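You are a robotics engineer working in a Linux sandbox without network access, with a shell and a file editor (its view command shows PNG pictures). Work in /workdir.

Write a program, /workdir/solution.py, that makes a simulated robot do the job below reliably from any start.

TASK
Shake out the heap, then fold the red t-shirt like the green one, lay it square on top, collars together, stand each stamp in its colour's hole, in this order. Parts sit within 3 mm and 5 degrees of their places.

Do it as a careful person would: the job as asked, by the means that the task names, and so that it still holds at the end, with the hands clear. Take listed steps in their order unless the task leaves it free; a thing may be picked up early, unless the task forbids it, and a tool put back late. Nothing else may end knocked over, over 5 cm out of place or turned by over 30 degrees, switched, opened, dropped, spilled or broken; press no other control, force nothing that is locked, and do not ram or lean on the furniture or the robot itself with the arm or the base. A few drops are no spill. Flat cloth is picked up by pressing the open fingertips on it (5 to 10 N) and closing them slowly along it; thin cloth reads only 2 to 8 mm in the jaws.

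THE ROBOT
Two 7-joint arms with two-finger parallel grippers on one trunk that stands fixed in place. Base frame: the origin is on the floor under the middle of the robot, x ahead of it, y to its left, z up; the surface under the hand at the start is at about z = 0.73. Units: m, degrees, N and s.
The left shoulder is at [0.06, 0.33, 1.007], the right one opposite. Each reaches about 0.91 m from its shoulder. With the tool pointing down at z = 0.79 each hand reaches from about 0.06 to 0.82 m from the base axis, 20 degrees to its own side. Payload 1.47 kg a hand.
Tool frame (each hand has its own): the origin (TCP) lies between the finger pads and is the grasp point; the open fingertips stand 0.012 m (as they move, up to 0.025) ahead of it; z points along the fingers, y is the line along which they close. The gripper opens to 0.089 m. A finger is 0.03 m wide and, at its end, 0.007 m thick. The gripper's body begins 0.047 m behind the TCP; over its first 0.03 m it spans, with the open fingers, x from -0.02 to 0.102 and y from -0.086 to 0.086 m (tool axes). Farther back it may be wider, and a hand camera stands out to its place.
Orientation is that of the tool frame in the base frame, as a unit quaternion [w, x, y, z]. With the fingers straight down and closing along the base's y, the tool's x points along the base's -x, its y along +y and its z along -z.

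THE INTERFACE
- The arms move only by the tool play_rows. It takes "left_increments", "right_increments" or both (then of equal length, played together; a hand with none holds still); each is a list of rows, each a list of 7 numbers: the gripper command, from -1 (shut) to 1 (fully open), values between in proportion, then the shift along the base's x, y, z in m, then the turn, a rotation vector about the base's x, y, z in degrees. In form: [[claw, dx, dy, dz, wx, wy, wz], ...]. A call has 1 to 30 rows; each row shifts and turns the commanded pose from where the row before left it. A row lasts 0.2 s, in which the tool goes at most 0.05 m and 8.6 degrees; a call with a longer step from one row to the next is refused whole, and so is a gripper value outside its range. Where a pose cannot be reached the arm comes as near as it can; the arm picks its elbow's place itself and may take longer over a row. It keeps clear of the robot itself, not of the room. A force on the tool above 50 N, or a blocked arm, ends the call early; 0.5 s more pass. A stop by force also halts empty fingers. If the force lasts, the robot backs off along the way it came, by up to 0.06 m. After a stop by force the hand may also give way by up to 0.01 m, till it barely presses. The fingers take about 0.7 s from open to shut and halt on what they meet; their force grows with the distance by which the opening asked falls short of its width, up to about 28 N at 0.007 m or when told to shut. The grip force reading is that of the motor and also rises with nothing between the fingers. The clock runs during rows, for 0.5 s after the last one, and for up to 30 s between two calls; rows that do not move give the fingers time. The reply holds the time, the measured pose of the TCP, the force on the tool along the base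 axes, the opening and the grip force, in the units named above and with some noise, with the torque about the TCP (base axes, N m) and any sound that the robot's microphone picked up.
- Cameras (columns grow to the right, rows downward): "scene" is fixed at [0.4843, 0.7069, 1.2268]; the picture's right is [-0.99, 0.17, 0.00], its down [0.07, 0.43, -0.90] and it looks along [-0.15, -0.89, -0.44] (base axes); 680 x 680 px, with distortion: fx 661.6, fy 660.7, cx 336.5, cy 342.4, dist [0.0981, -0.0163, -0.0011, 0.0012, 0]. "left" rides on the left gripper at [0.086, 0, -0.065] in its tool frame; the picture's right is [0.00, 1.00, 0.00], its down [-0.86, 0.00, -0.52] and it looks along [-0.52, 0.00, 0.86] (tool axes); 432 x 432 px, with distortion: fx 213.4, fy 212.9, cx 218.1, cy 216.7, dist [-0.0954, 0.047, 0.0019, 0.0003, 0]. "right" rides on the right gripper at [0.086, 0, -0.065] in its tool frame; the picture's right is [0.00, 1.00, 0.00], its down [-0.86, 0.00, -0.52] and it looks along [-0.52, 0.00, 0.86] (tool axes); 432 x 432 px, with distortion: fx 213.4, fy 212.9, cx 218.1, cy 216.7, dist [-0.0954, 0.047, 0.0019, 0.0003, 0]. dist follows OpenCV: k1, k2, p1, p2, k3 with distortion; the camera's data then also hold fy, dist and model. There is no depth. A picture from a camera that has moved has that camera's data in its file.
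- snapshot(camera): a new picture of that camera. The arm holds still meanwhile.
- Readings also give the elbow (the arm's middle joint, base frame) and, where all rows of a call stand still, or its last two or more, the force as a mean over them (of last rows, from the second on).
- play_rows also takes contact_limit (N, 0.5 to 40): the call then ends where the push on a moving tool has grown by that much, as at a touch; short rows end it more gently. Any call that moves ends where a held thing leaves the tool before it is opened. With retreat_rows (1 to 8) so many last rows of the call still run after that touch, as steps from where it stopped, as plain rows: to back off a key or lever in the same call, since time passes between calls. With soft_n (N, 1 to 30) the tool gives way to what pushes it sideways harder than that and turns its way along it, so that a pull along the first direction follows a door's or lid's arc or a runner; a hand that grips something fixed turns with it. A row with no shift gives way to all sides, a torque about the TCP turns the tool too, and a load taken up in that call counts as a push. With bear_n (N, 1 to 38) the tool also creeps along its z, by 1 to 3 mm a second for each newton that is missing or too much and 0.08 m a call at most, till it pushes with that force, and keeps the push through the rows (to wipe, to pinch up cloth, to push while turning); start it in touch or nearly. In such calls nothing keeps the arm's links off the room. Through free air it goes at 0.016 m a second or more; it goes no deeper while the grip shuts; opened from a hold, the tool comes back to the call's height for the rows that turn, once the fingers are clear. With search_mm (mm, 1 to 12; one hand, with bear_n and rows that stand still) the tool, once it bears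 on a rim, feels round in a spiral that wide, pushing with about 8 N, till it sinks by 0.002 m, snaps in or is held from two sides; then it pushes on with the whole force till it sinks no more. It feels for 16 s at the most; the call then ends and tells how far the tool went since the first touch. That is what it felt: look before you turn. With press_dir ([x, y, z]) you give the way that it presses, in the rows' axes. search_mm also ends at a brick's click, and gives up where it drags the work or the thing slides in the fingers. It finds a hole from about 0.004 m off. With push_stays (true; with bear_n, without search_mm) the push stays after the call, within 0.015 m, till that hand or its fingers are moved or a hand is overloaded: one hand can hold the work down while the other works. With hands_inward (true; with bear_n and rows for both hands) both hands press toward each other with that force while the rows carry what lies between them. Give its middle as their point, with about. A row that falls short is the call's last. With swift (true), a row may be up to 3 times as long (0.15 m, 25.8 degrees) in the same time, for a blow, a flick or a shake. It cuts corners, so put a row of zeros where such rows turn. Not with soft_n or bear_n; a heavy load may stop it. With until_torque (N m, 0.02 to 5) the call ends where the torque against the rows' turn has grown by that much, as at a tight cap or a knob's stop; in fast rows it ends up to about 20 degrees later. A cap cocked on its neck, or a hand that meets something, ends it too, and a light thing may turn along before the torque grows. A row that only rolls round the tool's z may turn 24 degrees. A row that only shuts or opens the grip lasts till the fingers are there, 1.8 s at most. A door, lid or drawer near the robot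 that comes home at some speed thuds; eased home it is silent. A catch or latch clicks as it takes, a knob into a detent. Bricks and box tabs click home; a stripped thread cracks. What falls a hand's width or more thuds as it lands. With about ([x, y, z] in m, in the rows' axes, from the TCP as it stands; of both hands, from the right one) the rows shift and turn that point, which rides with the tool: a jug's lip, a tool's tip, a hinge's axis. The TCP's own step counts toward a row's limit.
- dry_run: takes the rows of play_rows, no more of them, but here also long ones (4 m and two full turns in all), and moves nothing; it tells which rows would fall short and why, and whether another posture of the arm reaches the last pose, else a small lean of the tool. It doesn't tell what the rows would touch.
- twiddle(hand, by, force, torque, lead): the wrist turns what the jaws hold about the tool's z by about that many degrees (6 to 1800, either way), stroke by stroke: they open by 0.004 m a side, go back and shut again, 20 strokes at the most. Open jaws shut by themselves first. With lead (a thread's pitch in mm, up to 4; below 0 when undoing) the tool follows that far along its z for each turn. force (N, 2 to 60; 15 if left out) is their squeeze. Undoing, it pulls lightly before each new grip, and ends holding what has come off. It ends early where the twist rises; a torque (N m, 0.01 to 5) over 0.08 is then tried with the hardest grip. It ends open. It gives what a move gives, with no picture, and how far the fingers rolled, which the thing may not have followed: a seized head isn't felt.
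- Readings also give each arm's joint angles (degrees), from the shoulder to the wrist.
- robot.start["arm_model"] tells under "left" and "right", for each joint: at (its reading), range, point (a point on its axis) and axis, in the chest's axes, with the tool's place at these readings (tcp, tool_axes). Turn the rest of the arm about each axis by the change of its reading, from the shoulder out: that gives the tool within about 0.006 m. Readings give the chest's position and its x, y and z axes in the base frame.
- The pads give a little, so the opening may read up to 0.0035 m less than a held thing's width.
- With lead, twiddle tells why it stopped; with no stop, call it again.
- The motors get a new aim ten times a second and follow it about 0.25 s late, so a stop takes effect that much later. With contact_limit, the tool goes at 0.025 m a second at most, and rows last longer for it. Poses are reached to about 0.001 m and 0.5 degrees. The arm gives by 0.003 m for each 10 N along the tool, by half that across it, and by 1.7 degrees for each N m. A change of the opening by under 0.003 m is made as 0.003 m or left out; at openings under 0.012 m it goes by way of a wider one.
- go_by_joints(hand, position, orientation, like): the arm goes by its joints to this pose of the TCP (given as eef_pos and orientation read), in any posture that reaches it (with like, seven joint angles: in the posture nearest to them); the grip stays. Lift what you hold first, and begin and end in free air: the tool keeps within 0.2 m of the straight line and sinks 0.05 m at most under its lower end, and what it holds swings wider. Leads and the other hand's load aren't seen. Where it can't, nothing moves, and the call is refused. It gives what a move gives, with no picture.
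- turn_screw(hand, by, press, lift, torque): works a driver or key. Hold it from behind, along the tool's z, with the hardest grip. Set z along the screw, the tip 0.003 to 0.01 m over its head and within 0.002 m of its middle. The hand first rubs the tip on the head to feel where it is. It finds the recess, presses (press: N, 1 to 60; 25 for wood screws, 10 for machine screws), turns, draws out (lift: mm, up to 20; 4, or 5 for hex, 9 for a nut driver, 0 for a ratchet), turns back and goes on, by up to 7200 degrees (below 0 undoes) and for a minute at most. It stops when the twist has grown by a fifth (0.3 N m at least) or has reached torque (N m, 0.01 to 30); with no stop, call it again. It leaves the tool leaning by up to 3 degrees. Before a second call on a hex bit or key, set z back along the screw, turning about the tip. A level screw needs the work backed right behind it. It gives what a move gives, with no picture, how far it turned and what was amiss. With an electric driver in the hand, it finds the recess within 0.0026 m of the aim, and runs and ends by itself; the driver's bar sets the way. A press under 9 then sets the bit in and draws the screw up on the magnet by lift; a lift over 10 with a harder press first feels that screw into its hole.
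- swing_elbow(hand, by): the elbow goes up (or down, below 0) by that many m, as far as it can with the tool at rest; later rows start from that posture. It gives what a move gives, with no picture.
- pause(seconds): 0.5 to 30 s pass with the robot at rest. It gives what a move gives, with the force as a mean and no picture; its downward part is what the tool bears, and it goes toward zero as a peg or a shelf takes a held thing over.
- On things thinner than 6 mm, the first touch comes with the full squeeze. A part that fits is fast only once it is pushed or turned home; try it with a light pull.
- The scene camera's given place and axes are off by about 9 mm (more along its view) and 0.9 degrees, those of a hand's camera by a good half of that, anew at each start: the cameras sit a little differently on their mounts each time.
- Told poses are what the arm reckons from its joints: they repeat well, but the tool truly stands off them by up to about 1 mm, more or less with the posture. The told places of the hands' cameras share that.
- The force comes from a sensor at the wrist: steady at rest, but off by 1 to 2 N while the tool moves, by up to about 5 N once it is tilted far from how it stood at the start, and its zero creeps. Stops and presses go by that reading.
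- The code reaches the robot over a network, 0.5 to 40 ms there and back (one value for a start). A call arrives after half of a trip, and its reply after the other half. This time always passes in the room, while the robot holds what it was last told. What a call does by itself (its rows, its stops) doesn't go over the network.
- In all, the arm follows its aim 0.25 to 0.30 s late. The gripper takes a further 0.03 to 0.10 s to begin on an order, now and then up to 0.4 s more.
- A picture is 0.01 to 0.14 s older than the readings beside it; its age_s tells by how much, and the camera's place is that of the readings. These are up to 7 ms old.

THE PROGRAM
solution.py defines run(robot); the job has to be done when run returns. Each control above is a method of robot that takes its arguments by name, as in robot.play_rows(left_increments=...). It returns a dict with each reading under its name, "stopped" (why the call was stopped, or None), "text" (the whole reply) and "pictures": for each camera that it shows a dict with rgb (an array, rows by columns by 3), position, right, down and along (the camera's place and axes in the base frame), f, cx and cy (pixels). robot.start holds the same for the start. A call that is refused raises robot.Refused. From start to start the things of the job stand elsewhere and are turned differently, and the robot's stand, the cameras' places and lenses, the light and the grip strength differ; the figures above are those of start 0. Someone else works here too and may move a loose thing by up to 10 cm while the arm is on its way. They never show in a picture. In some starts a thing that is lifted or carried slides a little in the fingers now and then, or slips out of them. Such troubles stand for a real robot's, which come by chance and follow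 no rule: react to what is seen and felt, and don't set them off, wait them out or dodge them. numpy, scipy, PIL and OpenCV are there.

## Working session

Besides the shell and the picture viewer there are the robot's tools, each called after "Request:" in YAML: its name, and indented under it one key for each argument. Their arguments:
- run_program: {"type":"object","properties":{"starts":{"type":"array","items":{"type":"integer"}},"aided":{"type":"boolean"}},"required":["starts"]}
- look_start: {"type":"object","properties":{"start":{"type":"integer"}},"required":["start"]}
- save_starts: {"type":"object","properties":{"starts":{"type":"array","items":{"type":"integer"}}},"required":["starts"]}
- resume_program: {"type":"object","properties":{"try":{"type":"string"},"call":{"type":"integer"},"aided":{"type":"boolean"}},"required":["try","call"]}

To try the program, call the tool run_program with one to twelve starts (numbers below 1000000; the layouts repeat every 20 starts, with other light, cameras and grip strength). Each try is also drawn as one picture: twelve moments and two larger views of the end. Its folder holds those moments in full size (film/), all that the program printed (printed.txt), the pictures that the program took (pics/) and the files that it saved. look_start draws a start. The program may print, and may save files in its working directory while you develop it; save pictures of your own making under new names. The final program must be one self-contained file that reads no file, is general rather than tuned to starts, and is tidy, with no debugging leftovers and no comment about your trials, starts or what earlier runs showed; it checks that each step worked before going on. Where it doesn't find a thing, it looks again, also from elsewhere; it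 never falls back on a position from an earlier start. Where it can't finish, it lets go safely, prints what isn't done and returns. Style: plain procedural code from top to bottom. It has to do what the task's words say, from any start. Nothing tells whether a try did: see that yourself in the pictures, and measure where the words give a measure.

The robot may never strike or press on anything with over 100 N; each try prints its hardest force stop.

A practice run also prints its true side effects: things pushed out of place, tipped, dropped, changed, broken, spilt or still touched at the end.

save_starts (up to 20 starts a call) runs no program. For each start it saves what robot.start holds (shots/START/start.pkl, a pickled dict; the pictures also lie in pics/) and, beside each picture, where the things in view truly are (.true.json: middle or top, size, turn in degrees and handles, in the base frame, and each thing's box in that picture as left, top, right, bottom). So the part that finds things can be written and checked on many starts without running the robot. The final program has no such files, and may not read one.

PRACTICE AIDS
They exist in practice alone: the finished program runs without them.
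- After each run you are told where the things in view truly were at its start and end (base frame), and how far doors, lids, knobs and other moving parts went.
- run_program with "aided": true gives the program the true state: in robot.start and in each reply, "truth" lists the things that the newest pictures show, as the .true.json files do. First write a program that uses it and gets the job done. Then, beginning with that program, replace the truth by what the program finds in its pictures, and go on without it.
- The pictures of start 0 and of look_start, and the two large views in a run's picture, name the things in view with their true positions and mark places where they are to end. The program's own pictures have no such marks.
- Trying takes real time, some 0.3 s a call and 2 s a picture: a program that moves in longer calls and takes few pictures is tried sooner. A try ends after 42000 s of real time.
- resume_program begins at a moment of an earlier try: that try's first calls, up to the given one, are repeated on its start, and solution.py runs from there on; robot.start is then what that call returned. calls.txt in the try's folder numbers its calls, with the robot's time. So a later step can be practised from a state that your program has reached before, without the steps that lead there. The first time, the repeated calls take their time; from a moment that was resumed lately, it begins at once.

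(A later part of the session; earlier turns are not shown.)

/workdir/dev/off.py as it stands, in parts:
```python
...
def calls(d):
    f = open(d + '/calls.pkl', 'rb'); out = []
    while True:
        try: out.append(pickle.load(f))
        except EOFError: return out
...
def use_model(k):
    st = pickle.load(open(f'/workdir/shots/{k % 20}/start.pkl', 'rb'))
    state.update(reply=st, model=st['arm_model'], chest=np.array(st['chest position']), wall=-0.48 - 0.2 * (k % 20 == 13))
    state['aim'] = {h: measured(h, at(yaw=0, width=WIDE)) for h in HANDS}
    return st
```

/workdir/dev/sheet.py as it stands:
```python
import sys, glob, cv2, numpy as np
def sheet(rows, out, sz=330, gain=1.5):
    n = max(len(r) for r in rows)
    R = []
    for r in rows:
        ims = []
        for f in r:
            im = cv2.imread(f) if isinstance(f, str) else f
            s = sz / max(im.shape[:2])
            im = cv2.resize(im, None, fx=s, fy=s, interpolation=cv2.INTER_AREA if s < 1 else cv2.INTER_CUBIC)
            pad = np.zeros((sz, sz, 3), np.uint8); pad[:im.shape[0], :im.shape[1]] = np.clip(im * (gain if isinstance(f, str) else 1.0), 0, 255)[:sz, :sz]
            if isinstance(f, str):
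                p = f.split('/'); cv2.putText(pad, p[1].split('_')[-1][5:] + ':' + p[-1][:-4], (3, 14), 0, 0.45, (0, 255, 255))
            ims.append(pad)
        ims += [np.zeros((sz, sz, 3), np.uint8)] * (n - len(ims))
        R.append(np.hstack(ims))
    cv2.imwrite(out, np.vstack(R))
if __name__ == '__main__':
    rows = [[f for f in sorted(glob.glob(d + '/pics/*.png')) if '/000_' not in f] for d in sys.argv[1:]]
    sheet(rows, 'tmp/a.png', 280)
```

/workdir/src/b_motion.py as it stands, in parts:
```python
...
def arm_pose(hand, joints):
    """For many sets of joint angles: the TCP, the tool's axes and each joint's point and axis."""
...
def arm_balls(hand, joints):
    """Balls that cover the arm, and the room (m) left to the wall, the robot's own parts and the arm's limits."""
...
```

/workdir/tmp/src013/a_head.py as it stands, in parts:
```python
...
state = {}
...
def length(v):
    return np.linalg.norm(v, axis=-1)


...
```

View /workdir/runs/013_start3/film.png

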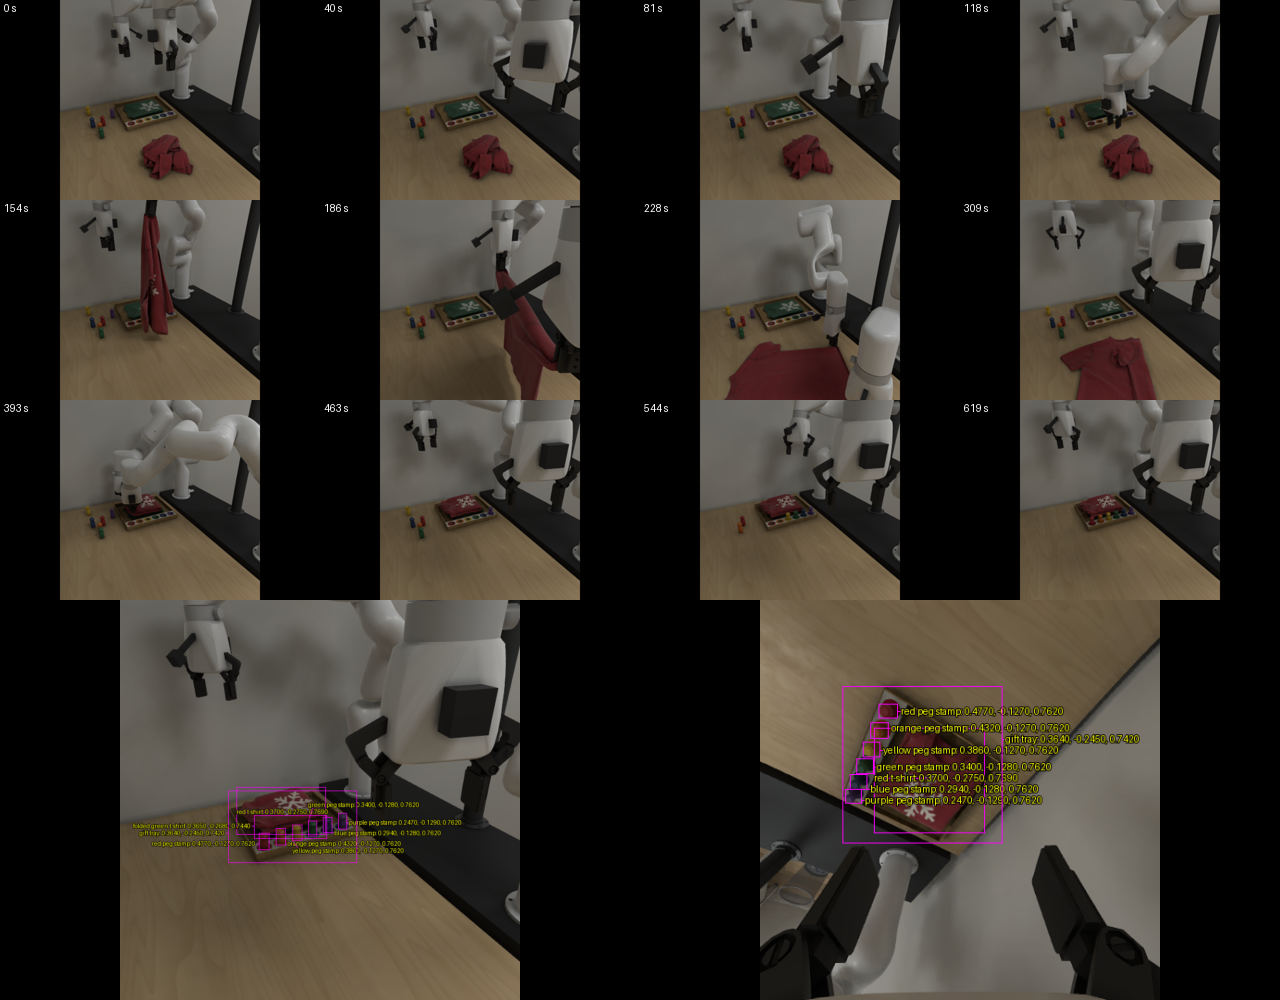

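```bash
cd /workdir && grep -n -i "blocked\|lean\|touch\|push" runs/013_start2/log.txt | cut -c1-260 | head -20; python3 - <<'E'
import sys; sys.path.insert(0,'/workdir/dev')
from off import *
st=use_model(2)
m=state['model']['right']
print({k:np.round(v,4).tolist() if k!='note' else v for k,v in m.items()})
for J in ([104,-22,-59,121,-20,72,-43],):
    tcp,axes,points,d=arm_pose('right',np.array([J],float)); print(tcp, points, d)
    print(arm_balls('right',np.array([J],float)))
E
cat dev/kfake.py
```

```text
224:   > the right forearm leant on something, up to 17 N
226:   > stopped in row 11 (right hand): the arm was blocked (forearm on something outside); the commanded pose is now the measured one
230:   > the right forearm leant on something, up to 16 N
233:   > the right forearm leant on something, up to 13 N
237:   > the right forearm leant on something, up to 16 N
244:   > the right forearm leant on something, up to 15 N
247:   > the right forearm leant on something, up to 44 N
249:   > stopped (right hand): the arm was blocked (forearm on something outside); the commanded pose is now the measured one
253:   > the right forearm leant on something, up to 24 N
255:   > stopped in row 3 (right hand): the arm was blocked (forearm on something outside); the commanded pose is now the measured one
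259:   > the right forearm leant on something, up to 8 N
262:   > the right forearm leant on something, up to 11 N
266:   > the right forearm leant on something, up to 14 N
273:   > the right forearm leant on something, up to 8 N
276:   > the right forearm leant on something, up to 18 N
278:   > stopped (right hand): the arm was blocked; the commanded pose is now the measured one
280:   > the right forearm leant on something, up to 17 N
283:   > the right forearm leant on something, up to 56 N
286:   > stopped in row 3 (right hand): the arm was blocked (forearm on something outside); the commanded pose is now the measured one
"""Kinematic stand-in robot on top of the program's own arm model (no pictures of its own)."""
import copy
from off import *
class Refused(Exception): pass
class KFake:
    Refused = Refused
    def __init__(s, k):
        s.start = pickle.load(open(f'/workdir/shots/{k}/start.pkl', 'rb'))
        s.r = {a: copy.deepcopy(b) for a, b in s.start.items() if a not in ('pictures', 'arm_model')}
        state.update(model=s.start['arm_model'], chest=np.array(s.start['chest position']))
        s.q = {h: np.array(s.r[h + '_joint angles'])[None] for h in HANDS}
        s.p = {h: np.array(s.r[h + '_eef_pos'], float) for h in HANDS}
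        s.R = {h: Rotation.from_quat(np.roll(s.r[h + '_orientation'], -1)) for h in HANDS}
        s.w = {h: WIDE for h in HANDS}
        s.worst = []
    def state_of(s, h):
        axes = s.R[h].as_matrix()
        lean = unit(axes[:2, 2]) * np.degrees(np.arccos(np.clip(-axes[2, 2], -1, 1)))
        level = Rotation.from_rotvec([-lean[1], lean[0], 0], degrees=True).apply(axes[:, 0])
        return np.array([[*s.p[h], angle(-level), *lean, 0]])
    def reply(s, text='', stopped=None):
        r = s.r = dict(s.r, text=text, stopped=stopped)
        for h in HANDS:
            r[h + '_eef_pos'] = s.p[h].tolist(); r[h + '_orientation'] = np.roll(s.R[h].as_quat(), 1).tolist()
            r[h + '_joint angles'] = s.q[h][0].tolist(); r[h + '_width'] = s.width(h)
        return r
    def width(s, h): return max(s.w[h], 0.004)
    def row(s, kw): pass
    def play_rows(s, left_increments=None, right_increments=None, swift=False, **kw):
        rows = {h: r for h, r in zip(HANDS, (left_increments, right_increments)) if r}
        n = len(next(iter(rows.values()))); assert 1 <= n <= 30 and all(len(r) == n for r in rows.values())
        for i in range(n):
            for h in rows:
                row = np.array(rows[h][i]); f = 3 if swift else 1
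                assert length(row[1:4]) <= 0.05 * f and length(row[4:]) <= 8.6 * f and -1 <= row[0] <= 1, row
                s.p[h] = s.p[h] + row[1:4]; s.R[h] = Rotation.from_rotvec(row[4:], degrees=True) * s.R[h]; s.w[h] = (row[0] + 1) * WIDE / 2
                for _ in range(2): s.q[h] = step_toward(h, s.q[h], s.state_of(h))
            b = {h: arm_balls(h, s.q[h]) for h in HANDS}
            apart = (length(b['left'][0][0][:, None] - b['right'][0][0]) - BALL_RADII - BALL_RADII[:, None]).min()
            s.worst.append((b['left'][1][0], b['right'][1][0], apart, max(length(b[h][0][0, -1] - s.p[h]) for h in HANDS)))
            if min(s.worst[-1][:3]) < -0.003 or s.worst[-1][3] > 0.01:
                f = sys._getframe(); names = []
                while f: names.append(f.f_code.co_name); f = f.f_back
                if names[3:6] != getattr(s, 'told', None): print('   !!', np.round(s.worst[-1], 3), names[3:6], s.p['left'], s.p['right'], s.q['left'].round(), s.q['right'].round())
                s.told = names[3:6]
            s.r['t'] += 0.2
            stop = s.row(dict(kw, swift=swift))
            if stop: return s.reply('', stop)
        s.r['t'] += 0.5
        return s.reply()
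    def go_by_joints(s, hand, position, orientation, like):
        s.p[hand] = np.array(position); s.R[hand] = Rotation.from_quat(np.roll(orientation, -1)); s.q[hand] = np.array(like)[None]
        s.r['t'] += 3
        return s.reply()
    def pause(s, seconds): return s.reply()
    def camera(s, h):
        p = dict(s.start['pictures'][h]); R = s.R[h].as_matrix()
        a = np.radians(31.2)
        p.update(position=s.p[h] + R @ CAMERA, right=R[:, 1], down=R @ [-np.cos(a), 0, -np.sin(a)], along=R @ [-np.sin(a), 0, np.cos(a)])
        return p
    def snapshot(s, camera): return dict(pictures={camera: s.camera(camera)})Traceback (most recent call last):
  File "<stdin>", line 5, in <module>
    return _wrapfunc(a, 'round', decimals=decimals, out=out)
    return _wrapit(obj, method, *args, **kwds)
    result = getattr(arr, method)(*args, **kwds)
numpy._core._exceptions._UFuncOutputCastingError: Cannot cast ufunc 'multiply' output from dtype('float64') to dtype('bool') with casting rule 'same_kind'
```

```bash
cd /workdir && python3 - <<'E'
import sys; sys.path.insert(0,'/workdir/dev')
from off import *
import re
for k in (0,7,9,3,6,8,18):
    L=open(f'runs/013_start{k}/log.txt').read().split('\n')
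    a=[i for i,l in enumerate(L) if '* PILE' in l][0]; b=[i for i,l in enumerate(L) if 'STEP pile' in l][0]
    print(k)
    for l in L[a:b]:
        if l.startswith('#') and 'play_rows' in l:
            print('  ',l.split()[2],re.findall(r'w=([\d.]+) F=\[[^,]*,[^,]*, ([-\d.]*)\]',l), end='')
    print()
E
```

```text
0
   n=12 [('0.0356', '0.0'), ('0.0364', '-0.3')]   n=4 [('0.036', '4.5'), ('0.0368', '6.2')]   n=5 [('0.0052', '0.4'), ('0.0064', '0.0')]   n=21 [('0.0052', '0.2'), ('0.006', '-0.4')]   n=9 [('0.0052', '0.1'), ('0.006', '-0.2')]   n=4 [('0.028', '-0.1'), ('0.028', '-0.2')]   n=16 [('0.0884', '-0.3'), ('0.0888', '-0.1')]
7
   n=11 [('0.036', '-0.4'), ('0.036', '0.0')]   n=4 [('0.036', '2.9'), ('0.0365', '6.3')]   n=5 [('0.0072', '-0.8'), ('0.0067', '0.3')]   n=21 [('0.0067', '-1.0'), ('0.0067', '0.0')]   n=9 [('0.0067', '-0.7'), ('0.0067', '-0.2')]   n=4 [('0.0281', '-0.4'), ('0.0276', '0.1')]   n=16 [('0.0888', '-0.4'), ('0.0888', '0.0')]
9
   n=12 [('0.0363', '0.6'), ('0.0359', '0.0')]   n=4 [('0.0367', '5.1'), ('0.0363', '6.4')]   n=5 [('0.0061', '0.1'), ('0.0048', '0.8')]   n=21 [('0.0057', '-0.2'), ('0.0044', '-0.2')]   n=9 [('0.0057', '0.4'), ('0.0044', '0.4')]   n=4 [('0.0275', '0.2'), ('0.0275', '-0.1')]   n=16 [('0.0888', '0.3'), ('0.0888', '-0.4')]
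3
   n=13 [('0.0499', '-0.1'), ('0.0499', '-0.2')]   n=4 [('0.0499', '2.0'), ('0.0504', '5.0')]   n=5 [('0.0048', '-0.5'), ('0.0055', '0.1')]   n=23 [('0.0048', '-0.5'), ('0.0053', '-0.5')]   n=9 [('0.0048', '-0.3'), ('0.0053', '-0.3')]   n=4 [('0.0276', '-0.1'), ('0.0283', '-0.4')]   n=16 [('0.0888', '-0.2'), ('0.0888', '-0.5')]
6
   n=13 [('0.0504', '0.9'), ('0.0499', '0.1')]   n=4 [('0.0512', '8.7'), ('0.0504', '6.7')]   n=5 [('0.0044', '1.2'), ('0.0044', '0.7')]   n=24 [('0.0039', '0.2'), ('0.0039', '0.0')]   n=9 [('0.0039', '0.5'), ('0.0036', '0.2')]   n=4 [('0.0281', '-0.1'), ('0.0276', '-0.1')]   n=16 [('0.0889', '0.1'), ('0.0889', '0.4')]
8
   n=14 [('0.0504', '0.3'), ('0.0496', '0.1')]   n=4 [('0.0504', '2.4'), ('0.0501', '6.9')]   n=5 [('0.0067', '0.0'), ('0.0053', '0.4')]   n=22 [('0.0064', '-0.1'), ('0.0045', '0.0')]   n=9 [('0.0064', '-0.1'), ('0.0045', '0.2')]   n=4 [('0.0283', '0.3'), ('0.0283', '0.2')]   n=16 [('0.0888', '0.2'), ('0.0888', '-0.1')]
18
   n=13 [('0.0501', '-1.2'), ('0.0497', '0.1')]   n=4 [('0.0504', '3.0'), ('0.0501', '5.7')]   n=5 [('0.0044', '-1.0'), ('0.0081', '0.2')]   n=23 [('0.0044', '-1.2'), ('0.0072', '0.2')]   n=9 [('0.0044', '-1.4'), ('0.0072', '0.5')]   n=4 [('0.0283', '-1.6'), ('0.0283', '0.3')]   n=16 [('0.0884', '-1.3'), ('0.0888', '-0.1')]
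```

```bash
cd /workdir && sed -n 205,232p runs/013_start2/log.txt | cut -c1-420; python3 - <<'E'
import sys; sys.path.insert(0,'/workdir/dev')
from off import *
st=use_model(2)
m=state['model']['right']
print(m)
for J in ([104,-22,-59,121,-20,72,-43],):
    tcp,axes,points,d=arm_pose('right',np.array([J],float)); print(tcp, points, d)
    print(arm_balls('right',np.array([J],float)))
E
```

```text
#138 go_by_joints n=0 t=260.6 dt=6.4 real=3 | l [0.4397 0.4002 1.0999] w=0.0885 F=[-0.1, -0.2, -0.2] J=[-11, -18, 1, 113, 0, 85, 104]
#139 go_by_joints n=0 t=265.1 dt=4.5 real=3 | r [ 0.52   -0.2698  1.1196] w=0.0885 F=[-0.3, -0.1, 0.0] J=[71, -4, -61, 94, -3, 88, -176]
#140 play_rows n=11 t=268.2 dt=3.1 real=2 | l [0.3537 0.1466 0.8442] w=0.0355 F=[0.3, -0.1, -0.1] J=[3, -14, 30, 152, 11, 40, 139] | r [ 0.641  -0.0069  0.8437] w=0.0355 F=[-0.3, 0.1, -0.3] J=[48, 50, -30, 69, 25, 67, -169]
#141 SNAP left
  * differ left 0.0651
#142 SNAP right
  * differ right 0.0355
#143 play_rows n=4 t=270.3 dt=2.1 real=7 | l [0.3546 0.1473 0.7575] w=0.0355 F=[-0.3, -0.4, 1.0] J=[0, 5, 31, 154, -7, 21, 152] | r [ 0.6419 -0.0075  0.7576] w=0.0355 F=[-0.3, 0.1, 3.1] J=[47, 57, -28, 72, 28, 58, -171]
#144 play_rows n=1 t=271.0 dt=0.7 real=7 | l [0.355  0.147  0.7565] w=0.0355 F=[-0.7, 0.8, 4.4] J=[0, 5, 30, 154, -8, 21, 152]
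#145 play_rows n=5 t=272.7 dt=1.7 real=19 | l [0.3543 0.147  0.7682] w=0.0025 F=[0.7, -0.3, -0.4] J=[0, 2, 32, 155, -3, 23, 149] | r [ 0.6408 -0.0074  0.767 ] w=0.0035 F=[-0.3, 0.1, -0.2] J=[47, 56, -29, 71, 28, 59, -170]
#146 play_rows n=15 t=276.4 dt=3.7 real=44 | l [0.6923 0.307  1.1923] w=0.0025 F=[0.0, -0.5, -1.0] J=[-8, 17, 14, 66, -5, 74, 30] | r [0.5437 0.015  1.1911] w=0.0035 F=[-0.1, 0.0, -0.3] J=[73, 22, -55, 65, 21, 86, -71]
#147 play_rows n=3 t=278.0 dt=1.6 real=18 | l [0.6971 0.3169 1.1918] w=0.0025 F=[-1.1, -2.4, -0.8] J=[-9, 19, 14, 64, -5, 75, 29] | r [0.5392 0.0058 1.1902] w=0.0035 F=[0.8, 2.3, -0.5] J=[78, 20, -58, 68, 21, 85, -72]
   > stopped in row 3 (right hand): the force on the tool changed by as much as was asked; the commanded pose now lies on the row's line, as far along as the tool got
  * stretched 0.3489
#148 play_rows n=16 t=281.8 dt=3.8 real=39 | l [0.4302 0.4619 0.764 ] w=0.0025 F=[-0.9, -2.4, -0.3] J=[-24, 10, 4, 145, -1, 25, 6] | r [0.2702 0.1548 0.7654] w=0.0035 F=[1.0, 1.2, 0.2] J=[104, 36, -40, 113, 33, 42, -51]
  * PEEK held
#149 SNAP scene
#150 play_rows n=4 t=284.3 dt=2.5 real=21 | l [0.4085 0.4745 0.764 ] w=0.0275 F=[0.1, -0.2, -0.3] J=[-26, 7, 4, 148, 0, 24, 3] | r [0.2477 0.167  0.7651] w=0.0285 F=[-0.3, -0.2, -0.2] J=[106, 36, -39, 113, 33, 42, -48]
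#151 play_rows n=15 t=287.0 dt=2.7 real=6 | l [0.4268 0.433  0.9963] w=0.0705 F=[0.3, -0.3, 0.7] J=[-26, -19, 9, 131, 3, 67, 7] | r [ 0.3983 -0.0753  1.0037] w=0.07 F=[-0.5, 0.1, -0.4] J=[104, -22, -59, 121, -20, 72, -43]
   > the right forearm leant on something, up to 17 N
   > stops so far: 1
   > stopped in row 11 (right hand): the arm was blocked (forearm on something outside); the commanded pose is now the measured one
  * STEP side True 1
  * look left [0.495  0.2324] 0.0941 [  0.4304   0.2469   1.225  167.3612  14.6365  -3.2821   0.0888] [-10. -17.  -0. 113.  -0.  85. -23.]
#152 go_by_joints n=0 t=288.5 dt=1.5 real=1 | l [0.44   0.4    1.1002] w=0.07 F=[-0.1, -0.1, 0.0] J=[-10, -18, 0, 113, 0, 84, -23]
   > the right forearm leant on something, up to 16 N
   > stops so far: 1
#153 play_rows n=7 t=290.4 dt=1.9 real=1 | l [0.4303 0.2473 1.2251] w=0.0887 F=[0.2, 0.1, -0.3] J=[-4, -26, 11, 103, 6, 88, -6]
{'at': [-54.59, -38.4, 37.96, 122.82, 22.49, 89.2, 156.56], 'range': [[-175.0, 175.0], [-116.0, 118.0], [-175.0, 175.0], [-3.0, 181.0], [-175.0, 175.0], [-95.0, 178.0], [-175.0, 175.0]], 'point': [[0.06, -0.33, 0.0], [0.06, -0.33, 0.0], [-0.0455, -0.1817, 0.2296], [-0.0003, -0.1894, 0.2553], [0.3265, -0.2989, 0.3224], [0.3265, -0.2989, 0.3224], [0.3963, -0.3292, 0.2255]], 'axis': [[0.0, 0.0, 1.0], [0.815, 0.5795, 0.0], [-0.3599, 0.5062, 0.7837], [0.3632, 0.8498, -0.3821], [0.9173, -0.398, -0.0132], [0.398, 0.9174, 0.0004], [0.0008, 0.0001, -1.0]], 'slides': [False, False, False, False, False, False, False], 'tcp': [0.3964, -0.3292, 0.0757], 'tool_axes': [[-1.0, 0.0003, -0.0008], [0.0003, 1.0, 0.0001], [0.0008, 0.0001, -1.0]]}
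[[ 0.3986 -0.0778  1.0042]] [[[ 0.0599 -0.33    1.007 ]
  [ 0.0599 -0.33    1.007 ]
  [ 0.0865 -0.4365  1.2786]
  [ 0.1241 -0.4012  1.2888]
  [ 0.3529 -0.1375  1.2512]
  [ 0.3529 -0.1375  1.2512]
  [ 0.3984 -0.077   1.154 ]]] [[[ 0.      0.      1.    ]
  [-0.9703 -0.242   0.    ]
  [ 0.0906 -0.3634  0.9272]
  [-0.6921  0.6465  0.3211]
  [ 0.5672  0.7622 -0.3121]
  [-0.8031  0.5958 -0.0042]
  [ 0.0014 -0.0051 -1.    ]]]
(array([[[ 0.092 , -0.3656,  1.1479],
        [ 0.1241, -0.4012,  1.2888],
        [ 0.1656, -0.44  ,  1.2695],
        [ 0.2004, -0.3133,  1.2763],
        [ 0.2767, -0.2254,  1.2637],
        [ 0.3891, -0.1643,  1.2514],
        [ 0.3168, -0.1107,  1.251 ],
        [ 0.3983, -0.0765,  1.2542],
        [ 0.3984, -0.0769,  1.1742],
        [ 0.3985, -0.0772,  1.1042],
        [ 0.4432, -0.0724,  1.0642],
        [ 0.3538, -0.0825,  1.0642],
        [ 0.3887,  0.0101,  1.0817],
        [ 0.4025, -0.1131,  1.0894],
        [ 0.3986, -0.0778,  1.0042]]]), array([-0.0406]))
```

View /workdir/runs/013_start2/film.png

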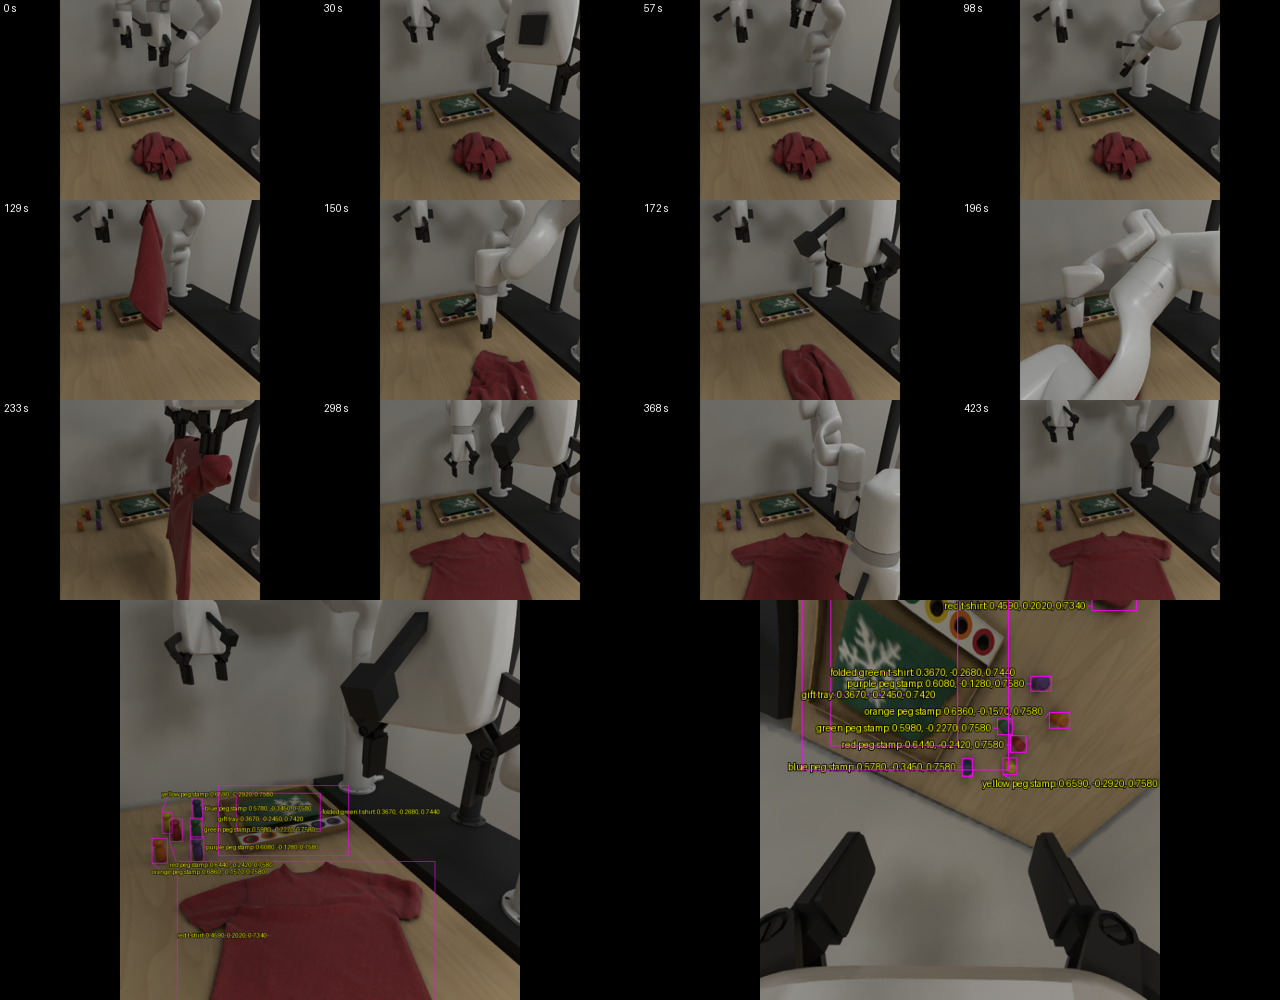

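```bash
cd /workdir && cat > tmp/j1.py <<'E'
import sys; sys.path.insert(0,'/workdir/dev')
from off import *
rows=[]; texts={}
for d in sorted(glob.glob('runs/01[123]_start*')):
    if not os.path.exists(d+'/calls.pkl'): continue
    k=int(d.split('start')[1]); use_model(k); prev=None
    for n,(name,kw,r,st) in enumerate(calls(d)):
        if name=='go_by_joints' and prev is not None:
            h=kw['hand']; a=np.array(prev[h+'_joint angles']); b=np.array(r[h+'_joint angles'])
            rows.append((np.abs(b-a).max(), r['t']-prev['t'], np.abs(b-kw['like']).max(), length(np.array(r[h+'_eef_pos'])-prev[h+'_eef_pos']),d,n+1,a.round(),b.round(),np.round(kw['like'])))
            for l in r['text'].split('\n'):
                if not l.startswith(('t:', 'left_', 'right_', 'chest', 'left joints allow', 'right joints allow')): texts[l[:90]]=texts.get(l[:90],0)+1
        if 't' in r: prev=r
A=np.array([r[:4] for r in rows]); print(len(A)); print(np.percentile(A[:,2],[50,90,99,100]))
for lo in range(0,360,30):
    m=(A[:,0]>=lo)&(A[:,0]<lo+30)
    if m.any(): print(lo,m.sum(),np.percentile(A[m,1],[0,50,90,100]))
for r in sorted(rows,key=lambda r:-r[2])[:8]: print(r)
print(texts)
E
python3 tmp/j1.py; grep -h REFUSED runs/01*/log.txt | sort | uniq -c
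```

```text
2189
[ 1.8874  3.7867 18.4699 89.5714]
0 922 [0.8 1.4 3.1 5.6]
30 435 [1.3 2.2 4.5 8.1]
60 332 [2.  3.  5.  6.5]
90 253 [2.5  3.3  5.58 8.2 ]
120 125 [3.1  4.   6.36 7.8 ]
150 96 [3.7 4.6 5.4 6.9]
180 8 [4.4  5.2  6.11 7.3 ]
210 11 [5.8 7.9 8.7 8.7]
240 6 [6.6 8.1 8.2 8.3]
270 1 [6.1 6.1 6.1 6.1]
(np.float64(7.099999999999994), 1.8000000000000114, np.float64(89.57138465773305), np.float64(0.010787029248129376), 'runs/013_start2', 157, array([104., -22., -59., 121., -20.,  72., -43.]), array([ 97., -19., -54., 120., -17.,  72., -46.]), array([   7.,   -2.,   -0.,   94.,    0.,   88., -100.]))
(np.float64(3.0999999999999943), 1.099999999999966, np.float64(85.27138236254365), np.float64(0.011826242006656242), 'runs/013_start2', 165, array([ 96., -20., -54., 119., -17.,  73., -48.]), array([ 93., -19., -52., 118., -17.,  74., -49.]), array([   7.,   -2.,   -0.,   94.,    0.,   88., -100.]))
(np.float64(149.6), 4.5, np.float64(63.86949826037794), np.float64(0.0010488088481701418), 'runs/013_start2', 139, array([-78., -12.,  77.,  94.,  12.,  89., -98.]), array([  71.,   -4.,  -61.,   94.,   -3.,   88., -176.]), array([   7.,   -2.,   -0.,   94.,    0.,   88., -178.]))
(np.float64(78.2), 2.8000000000000114, np.float64(24.46367826076477), np.float64(0.0009486832980504386), 'runs/011_start5', 214, array([  99.,   14., -102.,   93.,   14.,   90.,  -14.]), array([ 32.,  -2., -24.,  94.,  -0.,  88., -75.]), array([  7.,  -2.,   0.,  94.,  -0.,  88., -75.]))
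(np.float64(79.0), 2.900000000000034, np.float64(24.15526380038517), np.float64(0.0013304134695649524), 'runs/011_start6', 214, array([  99.,   14., -103.,   94.,   14.,   90.,  -10.]), array([ 32.,  -2., -24.,  94.,  -1.,  88., -65.]), array([  7.,  -2.,   0.,  94.,  -0.,  88., -65.]))
(np.float64(261.8), 6.599999999999994, np.float64(23.763783791739527), np.float64(0.0006164414002968478), 'runs/011_start7', 115, array([  91.,   24., -102.,   92.,   24.,   93., -161.]), array([ 31.,  -2., -23.,  94.,  -1.,  88., 101.]), array([  7.,  -2.,   0.,  94.,   0.,  88., 100.]))
(np.float64(193.4), 4.699999999999989, np.float64(23.463401657189465), np.float64(0.0006164414002968748), 'runs/013_start5', 161, array([ 32.,  -2., -24.,  94.,  -1.,  88.,  77.]), array([  31.,   -2.,  -23.,   94.,   -1.,   88., -116.]), array([   7.,   -2.,    0.,   94.,   -0.,   88., -117.]))
(np.float64(194.39999999999998), 5.299999999999983, np.float64(22.972664493222382), np.float64(0.001178982612255204), 'runs/012_start15', 138, array([  94.,   22., -104.,   93.,   21.,   92.,   79.]), array([  30.,   -2.,  -22.,   94.,   -1.,   88., -116.]), array([   7.,   -2.,   -0.,   94.,    0.,   88., -116.]))
{'stops so far: 1': 143, 'stops so far: 1, the hardest at 58 N': 1, 'the right forearm leant on something, up to 16 N': 1, 'the right forearm leant on something, up to 15 N': 1, 'the right forearm leant on something, up to 44 N': 1, 'stops so far: 2': 1, 'stopped (right hand): the arm was blocked (forearm on something outside); the commanded po': 1, 'the right forearm leant on something, up to 8 N': 2, 'stops so far: 3': 2, 'the right forearm leant on something, up to 18 N': 1, 'stops so far: 4': 1, 'stopped (right hand): the arm was blocked; the commanded pose is now the measured one': 1, 'hardest press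 of base, trunk or arm so far: 54 N': 9, 'stops so far: 5': 9, 'stops so far: 1, the hardest at 61 N': 9}
```

```bash
cd /workdir && cat >> tmp/j1.py <<'E'
print()
out=[]
for r in rows:
    a,b=r[6],r[7]; h='right' if False else None
    out.append((r[1]-0.8-0.019*r[0],r))
for e,r in sorted(out,key=lambda e:-e[0])[:400:16]: print(round(e,1),round(r[1],1),round(r[3],3),r[4],r[5],r[6],r[7])
E
python3 tmp/j1.py | tail -25
```

```text
6.7 8.1 0.001 runs/013_start5 195 [ -9. -18.  -1. 113.  -0.  84. -23.] [-10. -17.  -1. 113.  -0.  85. -53.]
4.1 5.8 0.0 runs/012_start17 137 [ -8. -18.  -2. 113.  -0.  84. -25.] [-56. -23.  36. 113.  13.  86. -56.]
3.7 4.9 0.001 runs/013_start6 227 [-10. -18.  -1. 113.  -0.  84. -42.] [-12. -18.   1. 113.   0.  84. -23.]
3.5 4.7 0.001 runs/013_start8 379 [  91.   26. -104.   93.   26.   93.  -13.] [  88.   31. -105.   92.   30.   96.  -32.]
3.3 4.5 0.001 runs/013_start8 317 [  89.   30. -105.   92.   30.   95.  -23.] [  88.   31. -105.   92.   30.   96.  -46.]
3.2 6.3 0.0 runs/012_start15 156 [ -9. -17.  -1. 113.  -0.  85. -23.] [-12. -17.   1. 113.   0.  84.  99.]
3.1 4.2 0.001 runs/011_start10 425 [-99. -44.  70.  91.  42. 103. -38.] [-91. -30.  75.  92.  29.  95. -30.]
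3.0 5.0 0.001 runs/012_start33 91 [ 51. -29. -46. 112. -20.  89.  10.] [-10. -17.  -0. 113.  -0.  85. -21.]
3.0 4.6 0.001 runs/012_start20 247 [  88.   30. -105.   92.   30.   96.  -23.] [  80.   46. -111.   91.   43.  104.   19.]
2.9 5.6 0.001 runs/013_start8 796 [  88.   30. -105.   92.   29.   95.  -23.] [  89.   30. -105.   93.   29.   95. -121.]
2.9 5.0 0.001 runs/012_start20 231 [  96.   17. -102.   93.   17.   91.   -6.] [  88.   31. -105.   92.   30.   96.  -76.]
2.8 4.5 0.001 runs/013_start3 199 [-56. -23.  36. 112.  13.  86. -54.] [-10. -18.  -0. 113.  -0.  84. -50.]
2.8 4.1 0.001 runs/013_start6 1098 [-91. -30.  75.  92.  29.  95. -22.] [-100.  -45.   69.   91.   43.  104.    5.]
2.7 4.4 0.001 runs/013_start2 115 [ -8. -17.  -2. 113.  -0.  85. -25.] [-54. -22.  35. 112.  12.  86. -27.]
2.7 5.2 0.001 runs/012_start12 194 [ -8. -18.  -2. 113.  -0.  85. -22.] [-11. -18.   1. 113.   0.  84.  68.]
2.6 8.1 0.001 runs/012_start20 217 [  81.   43. -110.   91.   41.  103.  155.] [  88.   30. -105.   92.   29.   96.  -91.]
2.6 5.6 0.001 runs/013_start6 864 [-91. -30.  75.  93.  29.  95. -23.] [ -82.  -15.   78.   93.   15.   90. -139.]
2.5 4.2 0.001 runs/012_start12 247 [-56. -23.  36. 112.  13.  86. -39.] [-10. -18.  -1. 113.  -0.  85. -43.]
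2.5 3.5 0.0 runs/011_start10 277 [-91. -29.  75.  92.  28.  95. -32.] [-91. -30.  75.  92.  29.  95. -45.]
2.4 3.9 0.0 runs/013_start2 172 [ -9. -18.  -1. 113.  -0.  84. -23.] [-10. -18.   0. 113.   0.  84.  15.]
2.3 3.5 0.002 runs/011_start8 291 [  89.   30. -105.   92.   29.   95.  -23.] [  88.   31. -105.   92.   30.   96.  -46.]
2.2 4.9 0.001 runs/011_start9 241 [  89.   29. -104.   92.   28.   95.  -52.] [  79.   46. -112.   90.   44.  105.   49.]
2.1 5.0 0.001 runs/011_start5 175 [ -9. -18.  -1. 113.  -0.  84. -20.] [-52. -22.  33. 113.  12.  86.  89.]
2.0 4.6 0.0 runs/012_start18 152 [ -9. -17.  -1. 113.  -0.  85. -26.] [-11. -18.   0. 113.   0.  85.  67.]
2.0 3.7 0.001 runs/011_start7 137 [ -9. -18.  -1. 113.  -0.  84. -20.] [-11. -18.   0. 113.  -0.  84.  28.]
```

```bash
cd /workdir && for k in 0 1 2 3 5 6 7 8 9 10 13 18; do echo "== $k $(grep -m1 '\* P ' runs/013_start$k/log.txt | grep -o "'calm': [0-9]")"; grep "SHIRT\|STEP" runs/013_start$k/log.txt | awk '/SHIRT/{printf "%s\n",$0} /STEP/{print}' | sed 's/  \* //' | cut -c1-200 | head -30; done | grep -v "STEP fold\|STEP half\|STEP pile" | awk '/STEP/{printf " -> %s %s %s",$2,$3,$4; next} {printf "\n%s",$0}'; python3 dev/crep.py 013 230 0 8 0 1 2 3 5 6
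```

```text
== 0 'calm': 0
SHIRT 0  area 0.0289 print 0 [  0.1322   0.1572 343.    ] misfit 1.0 hems [] collar False sleeves 0.0187 0.1971 -> rope True 0
SHIRT 1 rope area 0.0541 print 230 [  0.4447   0.1362 437.    ] misfit 1.0 hems [] collar False sleeves 0.0306 0.1609 -> rope True 1
SHIRT 2 rope area 0.0488 print 927 [  0.5887   0.1516 105.    ] misfit 1.0 hems [] collar False sleeves 0.0187 0.1635 -> diagonal True 0
SHIRT 3 diagonal area 0.1053 print 131 [  0.3769   0.3265 338.    ] misfit 1.0 hems [1, -1] collar False sleeves 0.2408 0.2498 -> hem False 0
SHIRT 4 hem failed area 0.1053 print 134 [  0.3725   0.3363 338.    ] misfit 1.0 hems [1, -1] collar False sleeves 0.2413 0.2493 -> hem True 0
SHIRT 5 hem area 0.1409 print 0 [  0.3155   0.2941 -17.8347] misfit 0.0043365075 hems [1, -1] collar True sleeves 0.1983 0.216 -> side None -1 -> side True 1
SHIRT 6 side area 0.1448 print 0 [   0.5526    0.426  -113.3405] misfit 0.0038367433 hems [1, -1] collar True sleeves 0.1966 0.256
== 1 'calm': 0
SHIRT 0  area 0.0288 print 0 [  0.1732  -0.0854 404.    ] misfit 1.0 hems [] collar False sleeves 0.1006 0.0801 -> rope True 0
SHIRT 1 rope area 0.0564 print 0 [  0.3314   0.546  287.    ] misfit 1.0 hems [] collar False sleeves 0.0106 0.1622 -> rope True 1
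SHIRT 2 rope area 0.0723 print 0 [  0.332   0.5   306.   ] misfit 1.0 hems [] collar False sleeves 0.2403 0.1652 -> diagonal True 0
SHIRT 3 diagonal area 0.0837 print 0 [  0.7374   0.0115 117.    ] misfit 1.0 hems [] collar True sleeves 0.2144 0.2404 -> shoulders True 0
SHIRT 4 shoulders area 0.1225 print 0 [  0.432    0.3094 323.    ] misfit 1.0 hems [1, -1] collar False sleeves 0.1694 0.2546 -> hem True 0
SHIRT 5 hem area 0.1414 print 0 [  0.3225   0.306  -19.1415] misfit 0.0030847485 hems [1, -1] collar True sleeves 0.2095 0.2018 -> side True 1
SHIRT 6 side area 0.1417 print 0 [   0.5526    0.4269 -110.4443] misfit 0.0061833677 hems [1, -1] collar True sleeves 0.2055 0.2456
== 2 'calm': 1
SHIRT 0  area 0.0285 print 0 [  0.7317   0.1179 191.    ] misfit 1.0 hems [] collar False sleeves 0.1997 0.0232 -> rope True 0
SHIRT 1 rope area 0.0552 print 158 [  0.3015   0.5513 283.    ] misfit 1.0 hems [] collar False sleeves 0.0706 0.1748 -> rope True 1
SHIRT 2 rope area 0.0658 print 0 [  0.3242   0.5444 285.    ] misfit 1.0 hems [] collar False sleeves 0.0852 0.165 -> diagonal True 0
SHIRT 3 diagonal area 0.0877 print 202 [  0.7169   0.0123 117.    ] misfit 1.0 hems [] collar True sleeves 0.2085 0.2407 -> shoulders True 0
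SHIRT 4 shoulders area 0.1274 print 0 [  0.4105   0.2829 -22.5756] misfit 0.023562953 hems [1, -1] collar True sleeves 0.2204 0.2118 -> side True 1
SHIRT 5 side area 0.1402 print 0 [   0.5504    0.4153 -112.0189] misfit 0.010835519 hems [1, -1] collar True sleeves 0.2141 0.2487 -> side False 1
SHIRT 6 side failed area 0.1402 print 0 [   0.5509    0.4159 -112.058 ] misfit 0.0106072705 hems [1, -1] collar True sleeves 0.2141 0.2487 -> side False 1
SHIRT 7 side failed area 0.1401 print 0 [   0.5505    0.4144 -112.0167] misfit 0.011240338 hems [1, -1] collar True sleeves 0.2145 0.2482 -> side True 1
SHIRT 8 side area 0.1399 print 0 [   0.5543    0.4134 -113.2005] misfit 0.0119341295 hems [1, -1] collar True sleeves 0.2167 0.2468 -> side True 1
SHIRT 9 side area 0.141 print 0 [   0.5424    0.4147 -109.5307] misfit 0.012233144 hems [1, -1] collar True sleeves 0.2369 0.2438 -> side True 1
== 3 'calm': 1
SHIRT 0  area 0.0288 print 0 [  0.58     0.4333 253.    ] misfit 1.0 hems [] collar False sleeves 0.1575 0.0285 -> rope True 0
SHIRT 1 rope area 0.056 print 0 [  0.3083   0.541  286.    ] misfit 1.0 hems [] collar False sleeves 0.0488 0.169 -> rope True 1
SHIRT 2 rope area 0.0533 print 0 [  0.1291   0.3605 356.    ] misfit 1.0 hems [] collar False sleeves 0.2423 0.2408 -> diagonal True 0
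SHIRT 3 diagonal area 0.1151 print 0 [  0.3491   0.3084 339.    ] misfit 1.0 hems [1, -1] collar False sleeves 0.23 0.2494 -> hem True 0
SHIRT 4 hem area 0.1424 print 0 [  0.3225   0.3169 -20.0235] misfit 0.003957039 hems [1, -1] collar True sleeves 0.2344 0.1991 -> side True 1
SHIRT 5 side area 0.145 print 0 [   0.5606    0.4206 -112.4508] misfit 0.0050249533 hems [1, -1] collar True sleeves 0.2305 0.2492
== 5 'calm': 2
SHIRT 0  area 0.0355 print 0 [  0.3011   0.0859 358.    ] misfit 1.0 hems [] collar False sleeves 0.0295 0.1641 -> rope True 0
SHIRT 1 rope area 0.0635 print 55 [  0.3222   0.234  395.    ] misfit 1.0 hems [] collar False sleeves 0.162 0.2159 -> rope True 1
SHIRT 2 rope area 0.0578 print 635 [  0.5876   0.5178 236.    ] misfit 1.0 hems [] collar False sleeves 0.1604 0.0953 -> diagonal True 0
SHIRT 3 diagonal area 0.0757 print 1361 [  0.843    0.2901 200.    ] misfit 1.0 hems [] collar True sleeves 0.2404 0.2097 -> shoulders True 0
SHIRT 4 shoulders area 0.1421 print 0 [  0.3886   0.2447 -15.4883] misfit 0.0086220065 hems [1, -1] collar True sleeves 0.2066 0.2547 -> side None -1 -> side True 1
SHIRT 5 side area 0.1405 print 0 [   0.5521    0.4204 -109.9062] misfit 0.015007648 hems [1, -1] collar True sleeves 0.2294 0.2523 -> side True 1
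SHIRT 6 side area 0.1389 print 0 [   0.5339    0.4156 -107.6839] misfit 0.01887095 hems [1, -1] collar True sleeves 0.2425 0.2428 -> side True 1
SHIRT 7 side area 0.1442 print 0 [   0.5426    0.4091 -110.148 ] misfit 0.011190732 hems [1, -1] collar True sleeves 0.244 0.2443 -> hem None 0 -> shoulders True 0
SHIRT 8 shoulders area 0.1473 print 1395 [  0.385    0.2825 -20.8521] misfit 0.0047174916 hems [1, -1] collar True sleeves 0.2482 0.2383 -> side True 1
SHIRT 9 side area 0.1385 print 0 [   0.6523    0.3945 -114.4348] misfit 0.0064568263 hems [1, -1] collar True sleeves 0.2492 0.1675
== 6 'calm': 2
SHIRT 0  area 0.0286 print 0 [  0.2676   0.2817 294.    ] misfit 1.0 hems [] collar False sleeves 0.0112 0.1718 -> rope True 0
SHIRT 1 rope area 0.054 print 0 [  0.347    0.1697 444.    ] misfit 1.0 hems [] collar False sleeves 0.1632 0.0248 -> rope True 1
SHIRT 2 rope area 0.0531 print 0 [  0.5896   0.5207 255.    ] misfit 1.0 hems [] collar False sleeves 0.1639 0.0332 -> diagonal True 0
SHIRT 3 diagonal area 0.0914 print 0 [  0.8191   0.277  191.    ] misfit 1.0 hems [] collar True sleeves 0.2422 0.2374 -> shoulders True 0
SHIRT 4 shoulders area 0.1436 print 1440 [  0.3911   0.2769 -19.1719] misfit 0.0076896828 hems [1, -1] collar True sleeves 0.2443 0.2174 -> side True 1
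SHIRT 5 side area 0.1324 print 0 [   0.6297    0.3982 -111.9452] misfit 0.009778061 hems [1, -1] collar True sleeves 0.2401 0.1697 -> side True 1
SHIRT 6 side area 0.1412 print 0 [   0.5359    0.4163 -108.3934] misfit 0.00809119 hems [1, -1] collar True sleeves 0.24 0.2375
== 7 'calm': 0
SHIRT 0  area 0.029 print 0 [  0.1372   0.3036 347.    ] misfit 1.0 hems [] collar False sleeves 0.1667 0.0277 -> rope True 0
SHIRT 1 rope area 0.0574 print 0 [  0.3331   0.5051 285.    ] misfit 1.0 hems [] collar False sleeves 0.0488 0.1623 -> rope True 1
SHIRT 2 rope area 0.0648 print 0 [  0.5716   0.5386 256.    ] misfit 1.0 hems [] collar False sleeves 0.1648 0.0514 -> diagonal True 0
SHIRT 3 diagonal area 0.0892 print 0 [  0.8329   0.3202 203.    ] misfit 1.0 hems [] collar True sleeves 0.24 0.1944 -> shoulders True 0
SHIRT 4 shoulders area 0.1328 print 1292 [  0.3905   0.2791 -30.8294] misfit 0.022356886 hems [1, -1] collar True sleeves 0.1714 0.2543 -> side None -1 -> side True 1
SHIRT 5 side area 0.1482 print 0 [   0.6191    0.3892 -114.8561] misfit 0.0033803845 hems [1, -1] collar True sleeves 0.2595 0.2142
== 8 'calm': 0
SHIRT 0  area 0.0289 print 0 [  0.291   0.002 384.   ] misfit 1.0 hems [] collar False sleeves 0.0118 0.1712 -> rope True 0
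SHIRT 1 rope area 0.0499 print 0 [  0.3168   0.5242 294.    ] misfit 1.0 hems [] collar False sleeves 0.0171 0.1695 -> rope True 1
SHIRT 2 rope area 0.0595 print 0 [  0.2685   0.2141 388.    ] misfit 1.0 hems [] collar False sleeves 0.1613 0.2425 -> diagonal True 0
SHIRT 3 diagonal area 0.0878 print 1230 [  0.7467   0.0714 120.    ] misfit 1.0 hems [] collar True sleeves 0.2206 0.2412 -> shoulders True 0
SHIRT 4 shoulders area 0.1204 print 0 [  0.4138   0.287  332.    ] misfit 1.0 hems [1, -1] collar False sleeves 0.2152 0.2397 -> hem True 0
SHIRT 5 hem area 0.1417 print 0 [  0.3218   0.3136 -20.9812] misfit 0.003427553 hems [1, -1] collar True sleeves 0.2048 0.2003 -> side True 1
SHIRT 6 side area 0.1363 print 0 [   0.5225    0.415  -106.7038] misfit 0.013141476 hems [1, -1] collar True sleeves 0.1985 0.2484 -> side True -1
SHIRT 7 side area 0.145 print 0 [   0.5984    0.4003 -116.3771] misfit 0.0077882293 hems [1, -1] collar True sleeves 0.2498 0.2403
== 9 'calm': 1
SHIRT 0  area 0.0289 print 0 [  0.1309   0.1549 344.    ] misfit 1.0 hems [] collar False sleeves 0.0217 0.1945 -> rope True 0
SHIRT 1 rope area 0.0603 print 722 [  0.5644   0.5117 246.    ] misfit 1.0 hems [] collar False sleeves 0.1597 0.0575 -> rope True 1
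SHIRT 2 rope area 0.0557 print 947 [  0.5806   0.5249 247.    ] misfit 1.0 hems [] collar False sleeves 0.1626 0.1209 -> diagonal True 0
SHIRT 3 diagonal area 0.106 print 140 [  0.3773   0.3214 344.    ] misfit 1.0 hems [1, -1] collar False sleeves 0.2437 0.2442 -> hem True 0
SHIRT 4 hem area 0.1369 print 0 [  0.3066   0.2728 -15.1289] misfit 0.007329314 hems [1, -1] collar True sleeves 0.1995 0.2077 -> side None -1 -> side True 1
SHIRT 5 side area 0.142 print 0 [   0.5432    0.4229 -110.4518] misfit 0.006471815 hems [1, -1] collar True sleeves 0.2041 0.2497
== 10 'calm': 1
SHIRT 0  area 0.0286 print 0 [  0.2712   0.2894 292.    ] misfit 1.0 hems [] collar False sleeves 0.0112 0.1699 -> rope True 0
SHIRT 1 rope area 0.0526 print 0 [  0.6065   0.5072 250.    ] misfit 1.0 hems [] collar False sleeves 0.1667 0.0035 -> rope True 1
SHIRT 2 rope area 0.0733 print 0 [  0.5902   0.4959 239.    ] misfit 1.0 hems [] collar False sleeves 0.1653 0.1701 -> diagonal True 0
SHIRT 3 diagonal area 0.0979 print 0 [  0.8202   0.3042 195.    ] misfit 1.0 hems [] collar True sleeves 0.2411 0.2387 -> shoulders True 0
SHIRT 4 shoulders area 0.132 print 1444 [  0.4006   0.3    -30.2565] misfit 0.019999593 hems [1, -1] collar True sleeves 0.1846 0.2429 -> side None -1 -> side True 1
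SHIRT 5 side area 0.1419 print 0 [   0.6438    0.3928 -117.4324] misfit 0.004652109 hems [1, -1] collar True sleeves 0.2523 0.185
== 13 'calm': 2
SHIRT 0  area 0.0353 print 0 [  0.4308   0.0804 293.    ] misfit 1.0 hems [] collar False sleeves 0.1617 0.0616 -> rope True 0
SHIRT 1 rope area 0.0467 print 0 [  0.4139   0.5311 302.    ] misfit 1.0 hems [] collar False sleeves 0.2434 0.0909 -> rope True 1
SHIRT 2 rope area 0.062 print 0 [  0.3186   0.5385 283.    ] misfit 1.0 hems [] collar False sleeves 0.0873 0.1664 -> diagonal True 0
SHIRT 3 diagonal area 0.0571 print 27 [  0.8324   0.1309 221.    ] misfit 1.0 hems [] collar False sleeves 0.1957 0.101 -> corner True 0
SHIRT 4 corner area 0.0971 print 0 [  0.7238  -0.2519 113.    ] misfit 1.0 hems [] collar True sleeves 0.2388 0.1617 -> shoulders True 0
SHIRT 5 shoulders area 0.1196 print 1383 [   0.6887    0.1205 -114.3893] misfit 0.02223455 hems [1, -1] collar True sleeves 0.2434 0.148 -> side True 1
SHIRT 6 side area 0.1252 print 0 [   0.6245    0.1806 -110.8348] misfit 0.019004289 hems [1, -1] collar True sleeves 0.2333 0.1612 -> side True 1
SHIRT 7 side area 0.1291 print 0 [  0.5675   0.2274 247.    ] misfit 1.0 hems [1] collar True sleeves 0.2425 0.2313 -> side True 1
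SHIRT 8 side area 0.1319 print 1 [   0.5302    0.2236 -106.6313] misfit 0.020830663 hems [1, -1] collar True sleeves 0.241 0.2425 -> hem True 0
SHIRT 9 hem area 0.1182 print 1536 [  0.2933   0.1033 -24.5965] misfit 0.021666834 hems [1, -1] collar True sleeves 0.1787 0.1933 -> side True -1
== 18 'calm': 2
SHIRT 0  area 0.0288 print 0 [  0.5701   0.4401 256.    ] misfit 1.0 hems [] collar False sleeves 0.1619 0.0243 -> rope True 0
SHIRT 1 rope area 0.0554 print 0 [  0.3105   0.5351 285.    ] misfit 1.0 hems [] collar False sleeves 0.0442 0.1683 -> rope True 1
SHIRT 2 rope area 0.0635 print 0 [  0.3206   0.5322 287.    ] misfit 1.0 hems [] collar False sleeves 0.1095 0.164 -> diagonal True 0
SHIRT 3 diagonal area 0.0698 print 0 [  0.4796   0.1119 388.    ] misfit 1.0 hems [] collar False sleeves 0.159 0.2053 -> corner True 0
SHIRT 4 corner area 0.0796 print 43 [  0.8946   0.2443 198.    ] misfit 1.0 hems [] collar True sleeves 0.2351 0.2215 -> shoulders True 0
SHIRT 5 shoulders area 0.129 print 0 [  0.3871   0.2763 338.    ] misfit 1.0 hems [1, -1] collar False sleeves 0.2323 0.211 -> hem True 0
SHIRT 6 hem area 0.1369 print 0 [  0.3223   0.3064 -21.189 ] misfit 0.0061527765 hems [1, -1] collar True sleeves 0.2035 0.1959 -> side True 1
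SHIRT 7 side area 0.1352 print 0 [   0.5461    0.4233 -111.8534] misfit 0.014258534 hems [1, -1] collar True sleeves 0.1928 0.2465 -> side True -1
SHIRT 8 side area 0.1466 print 0 [   0.5963    0.4021 -115.8594] misfit 0.0055574756 hems [1, -1] collar True sleeves 0.2445 0.2438
```

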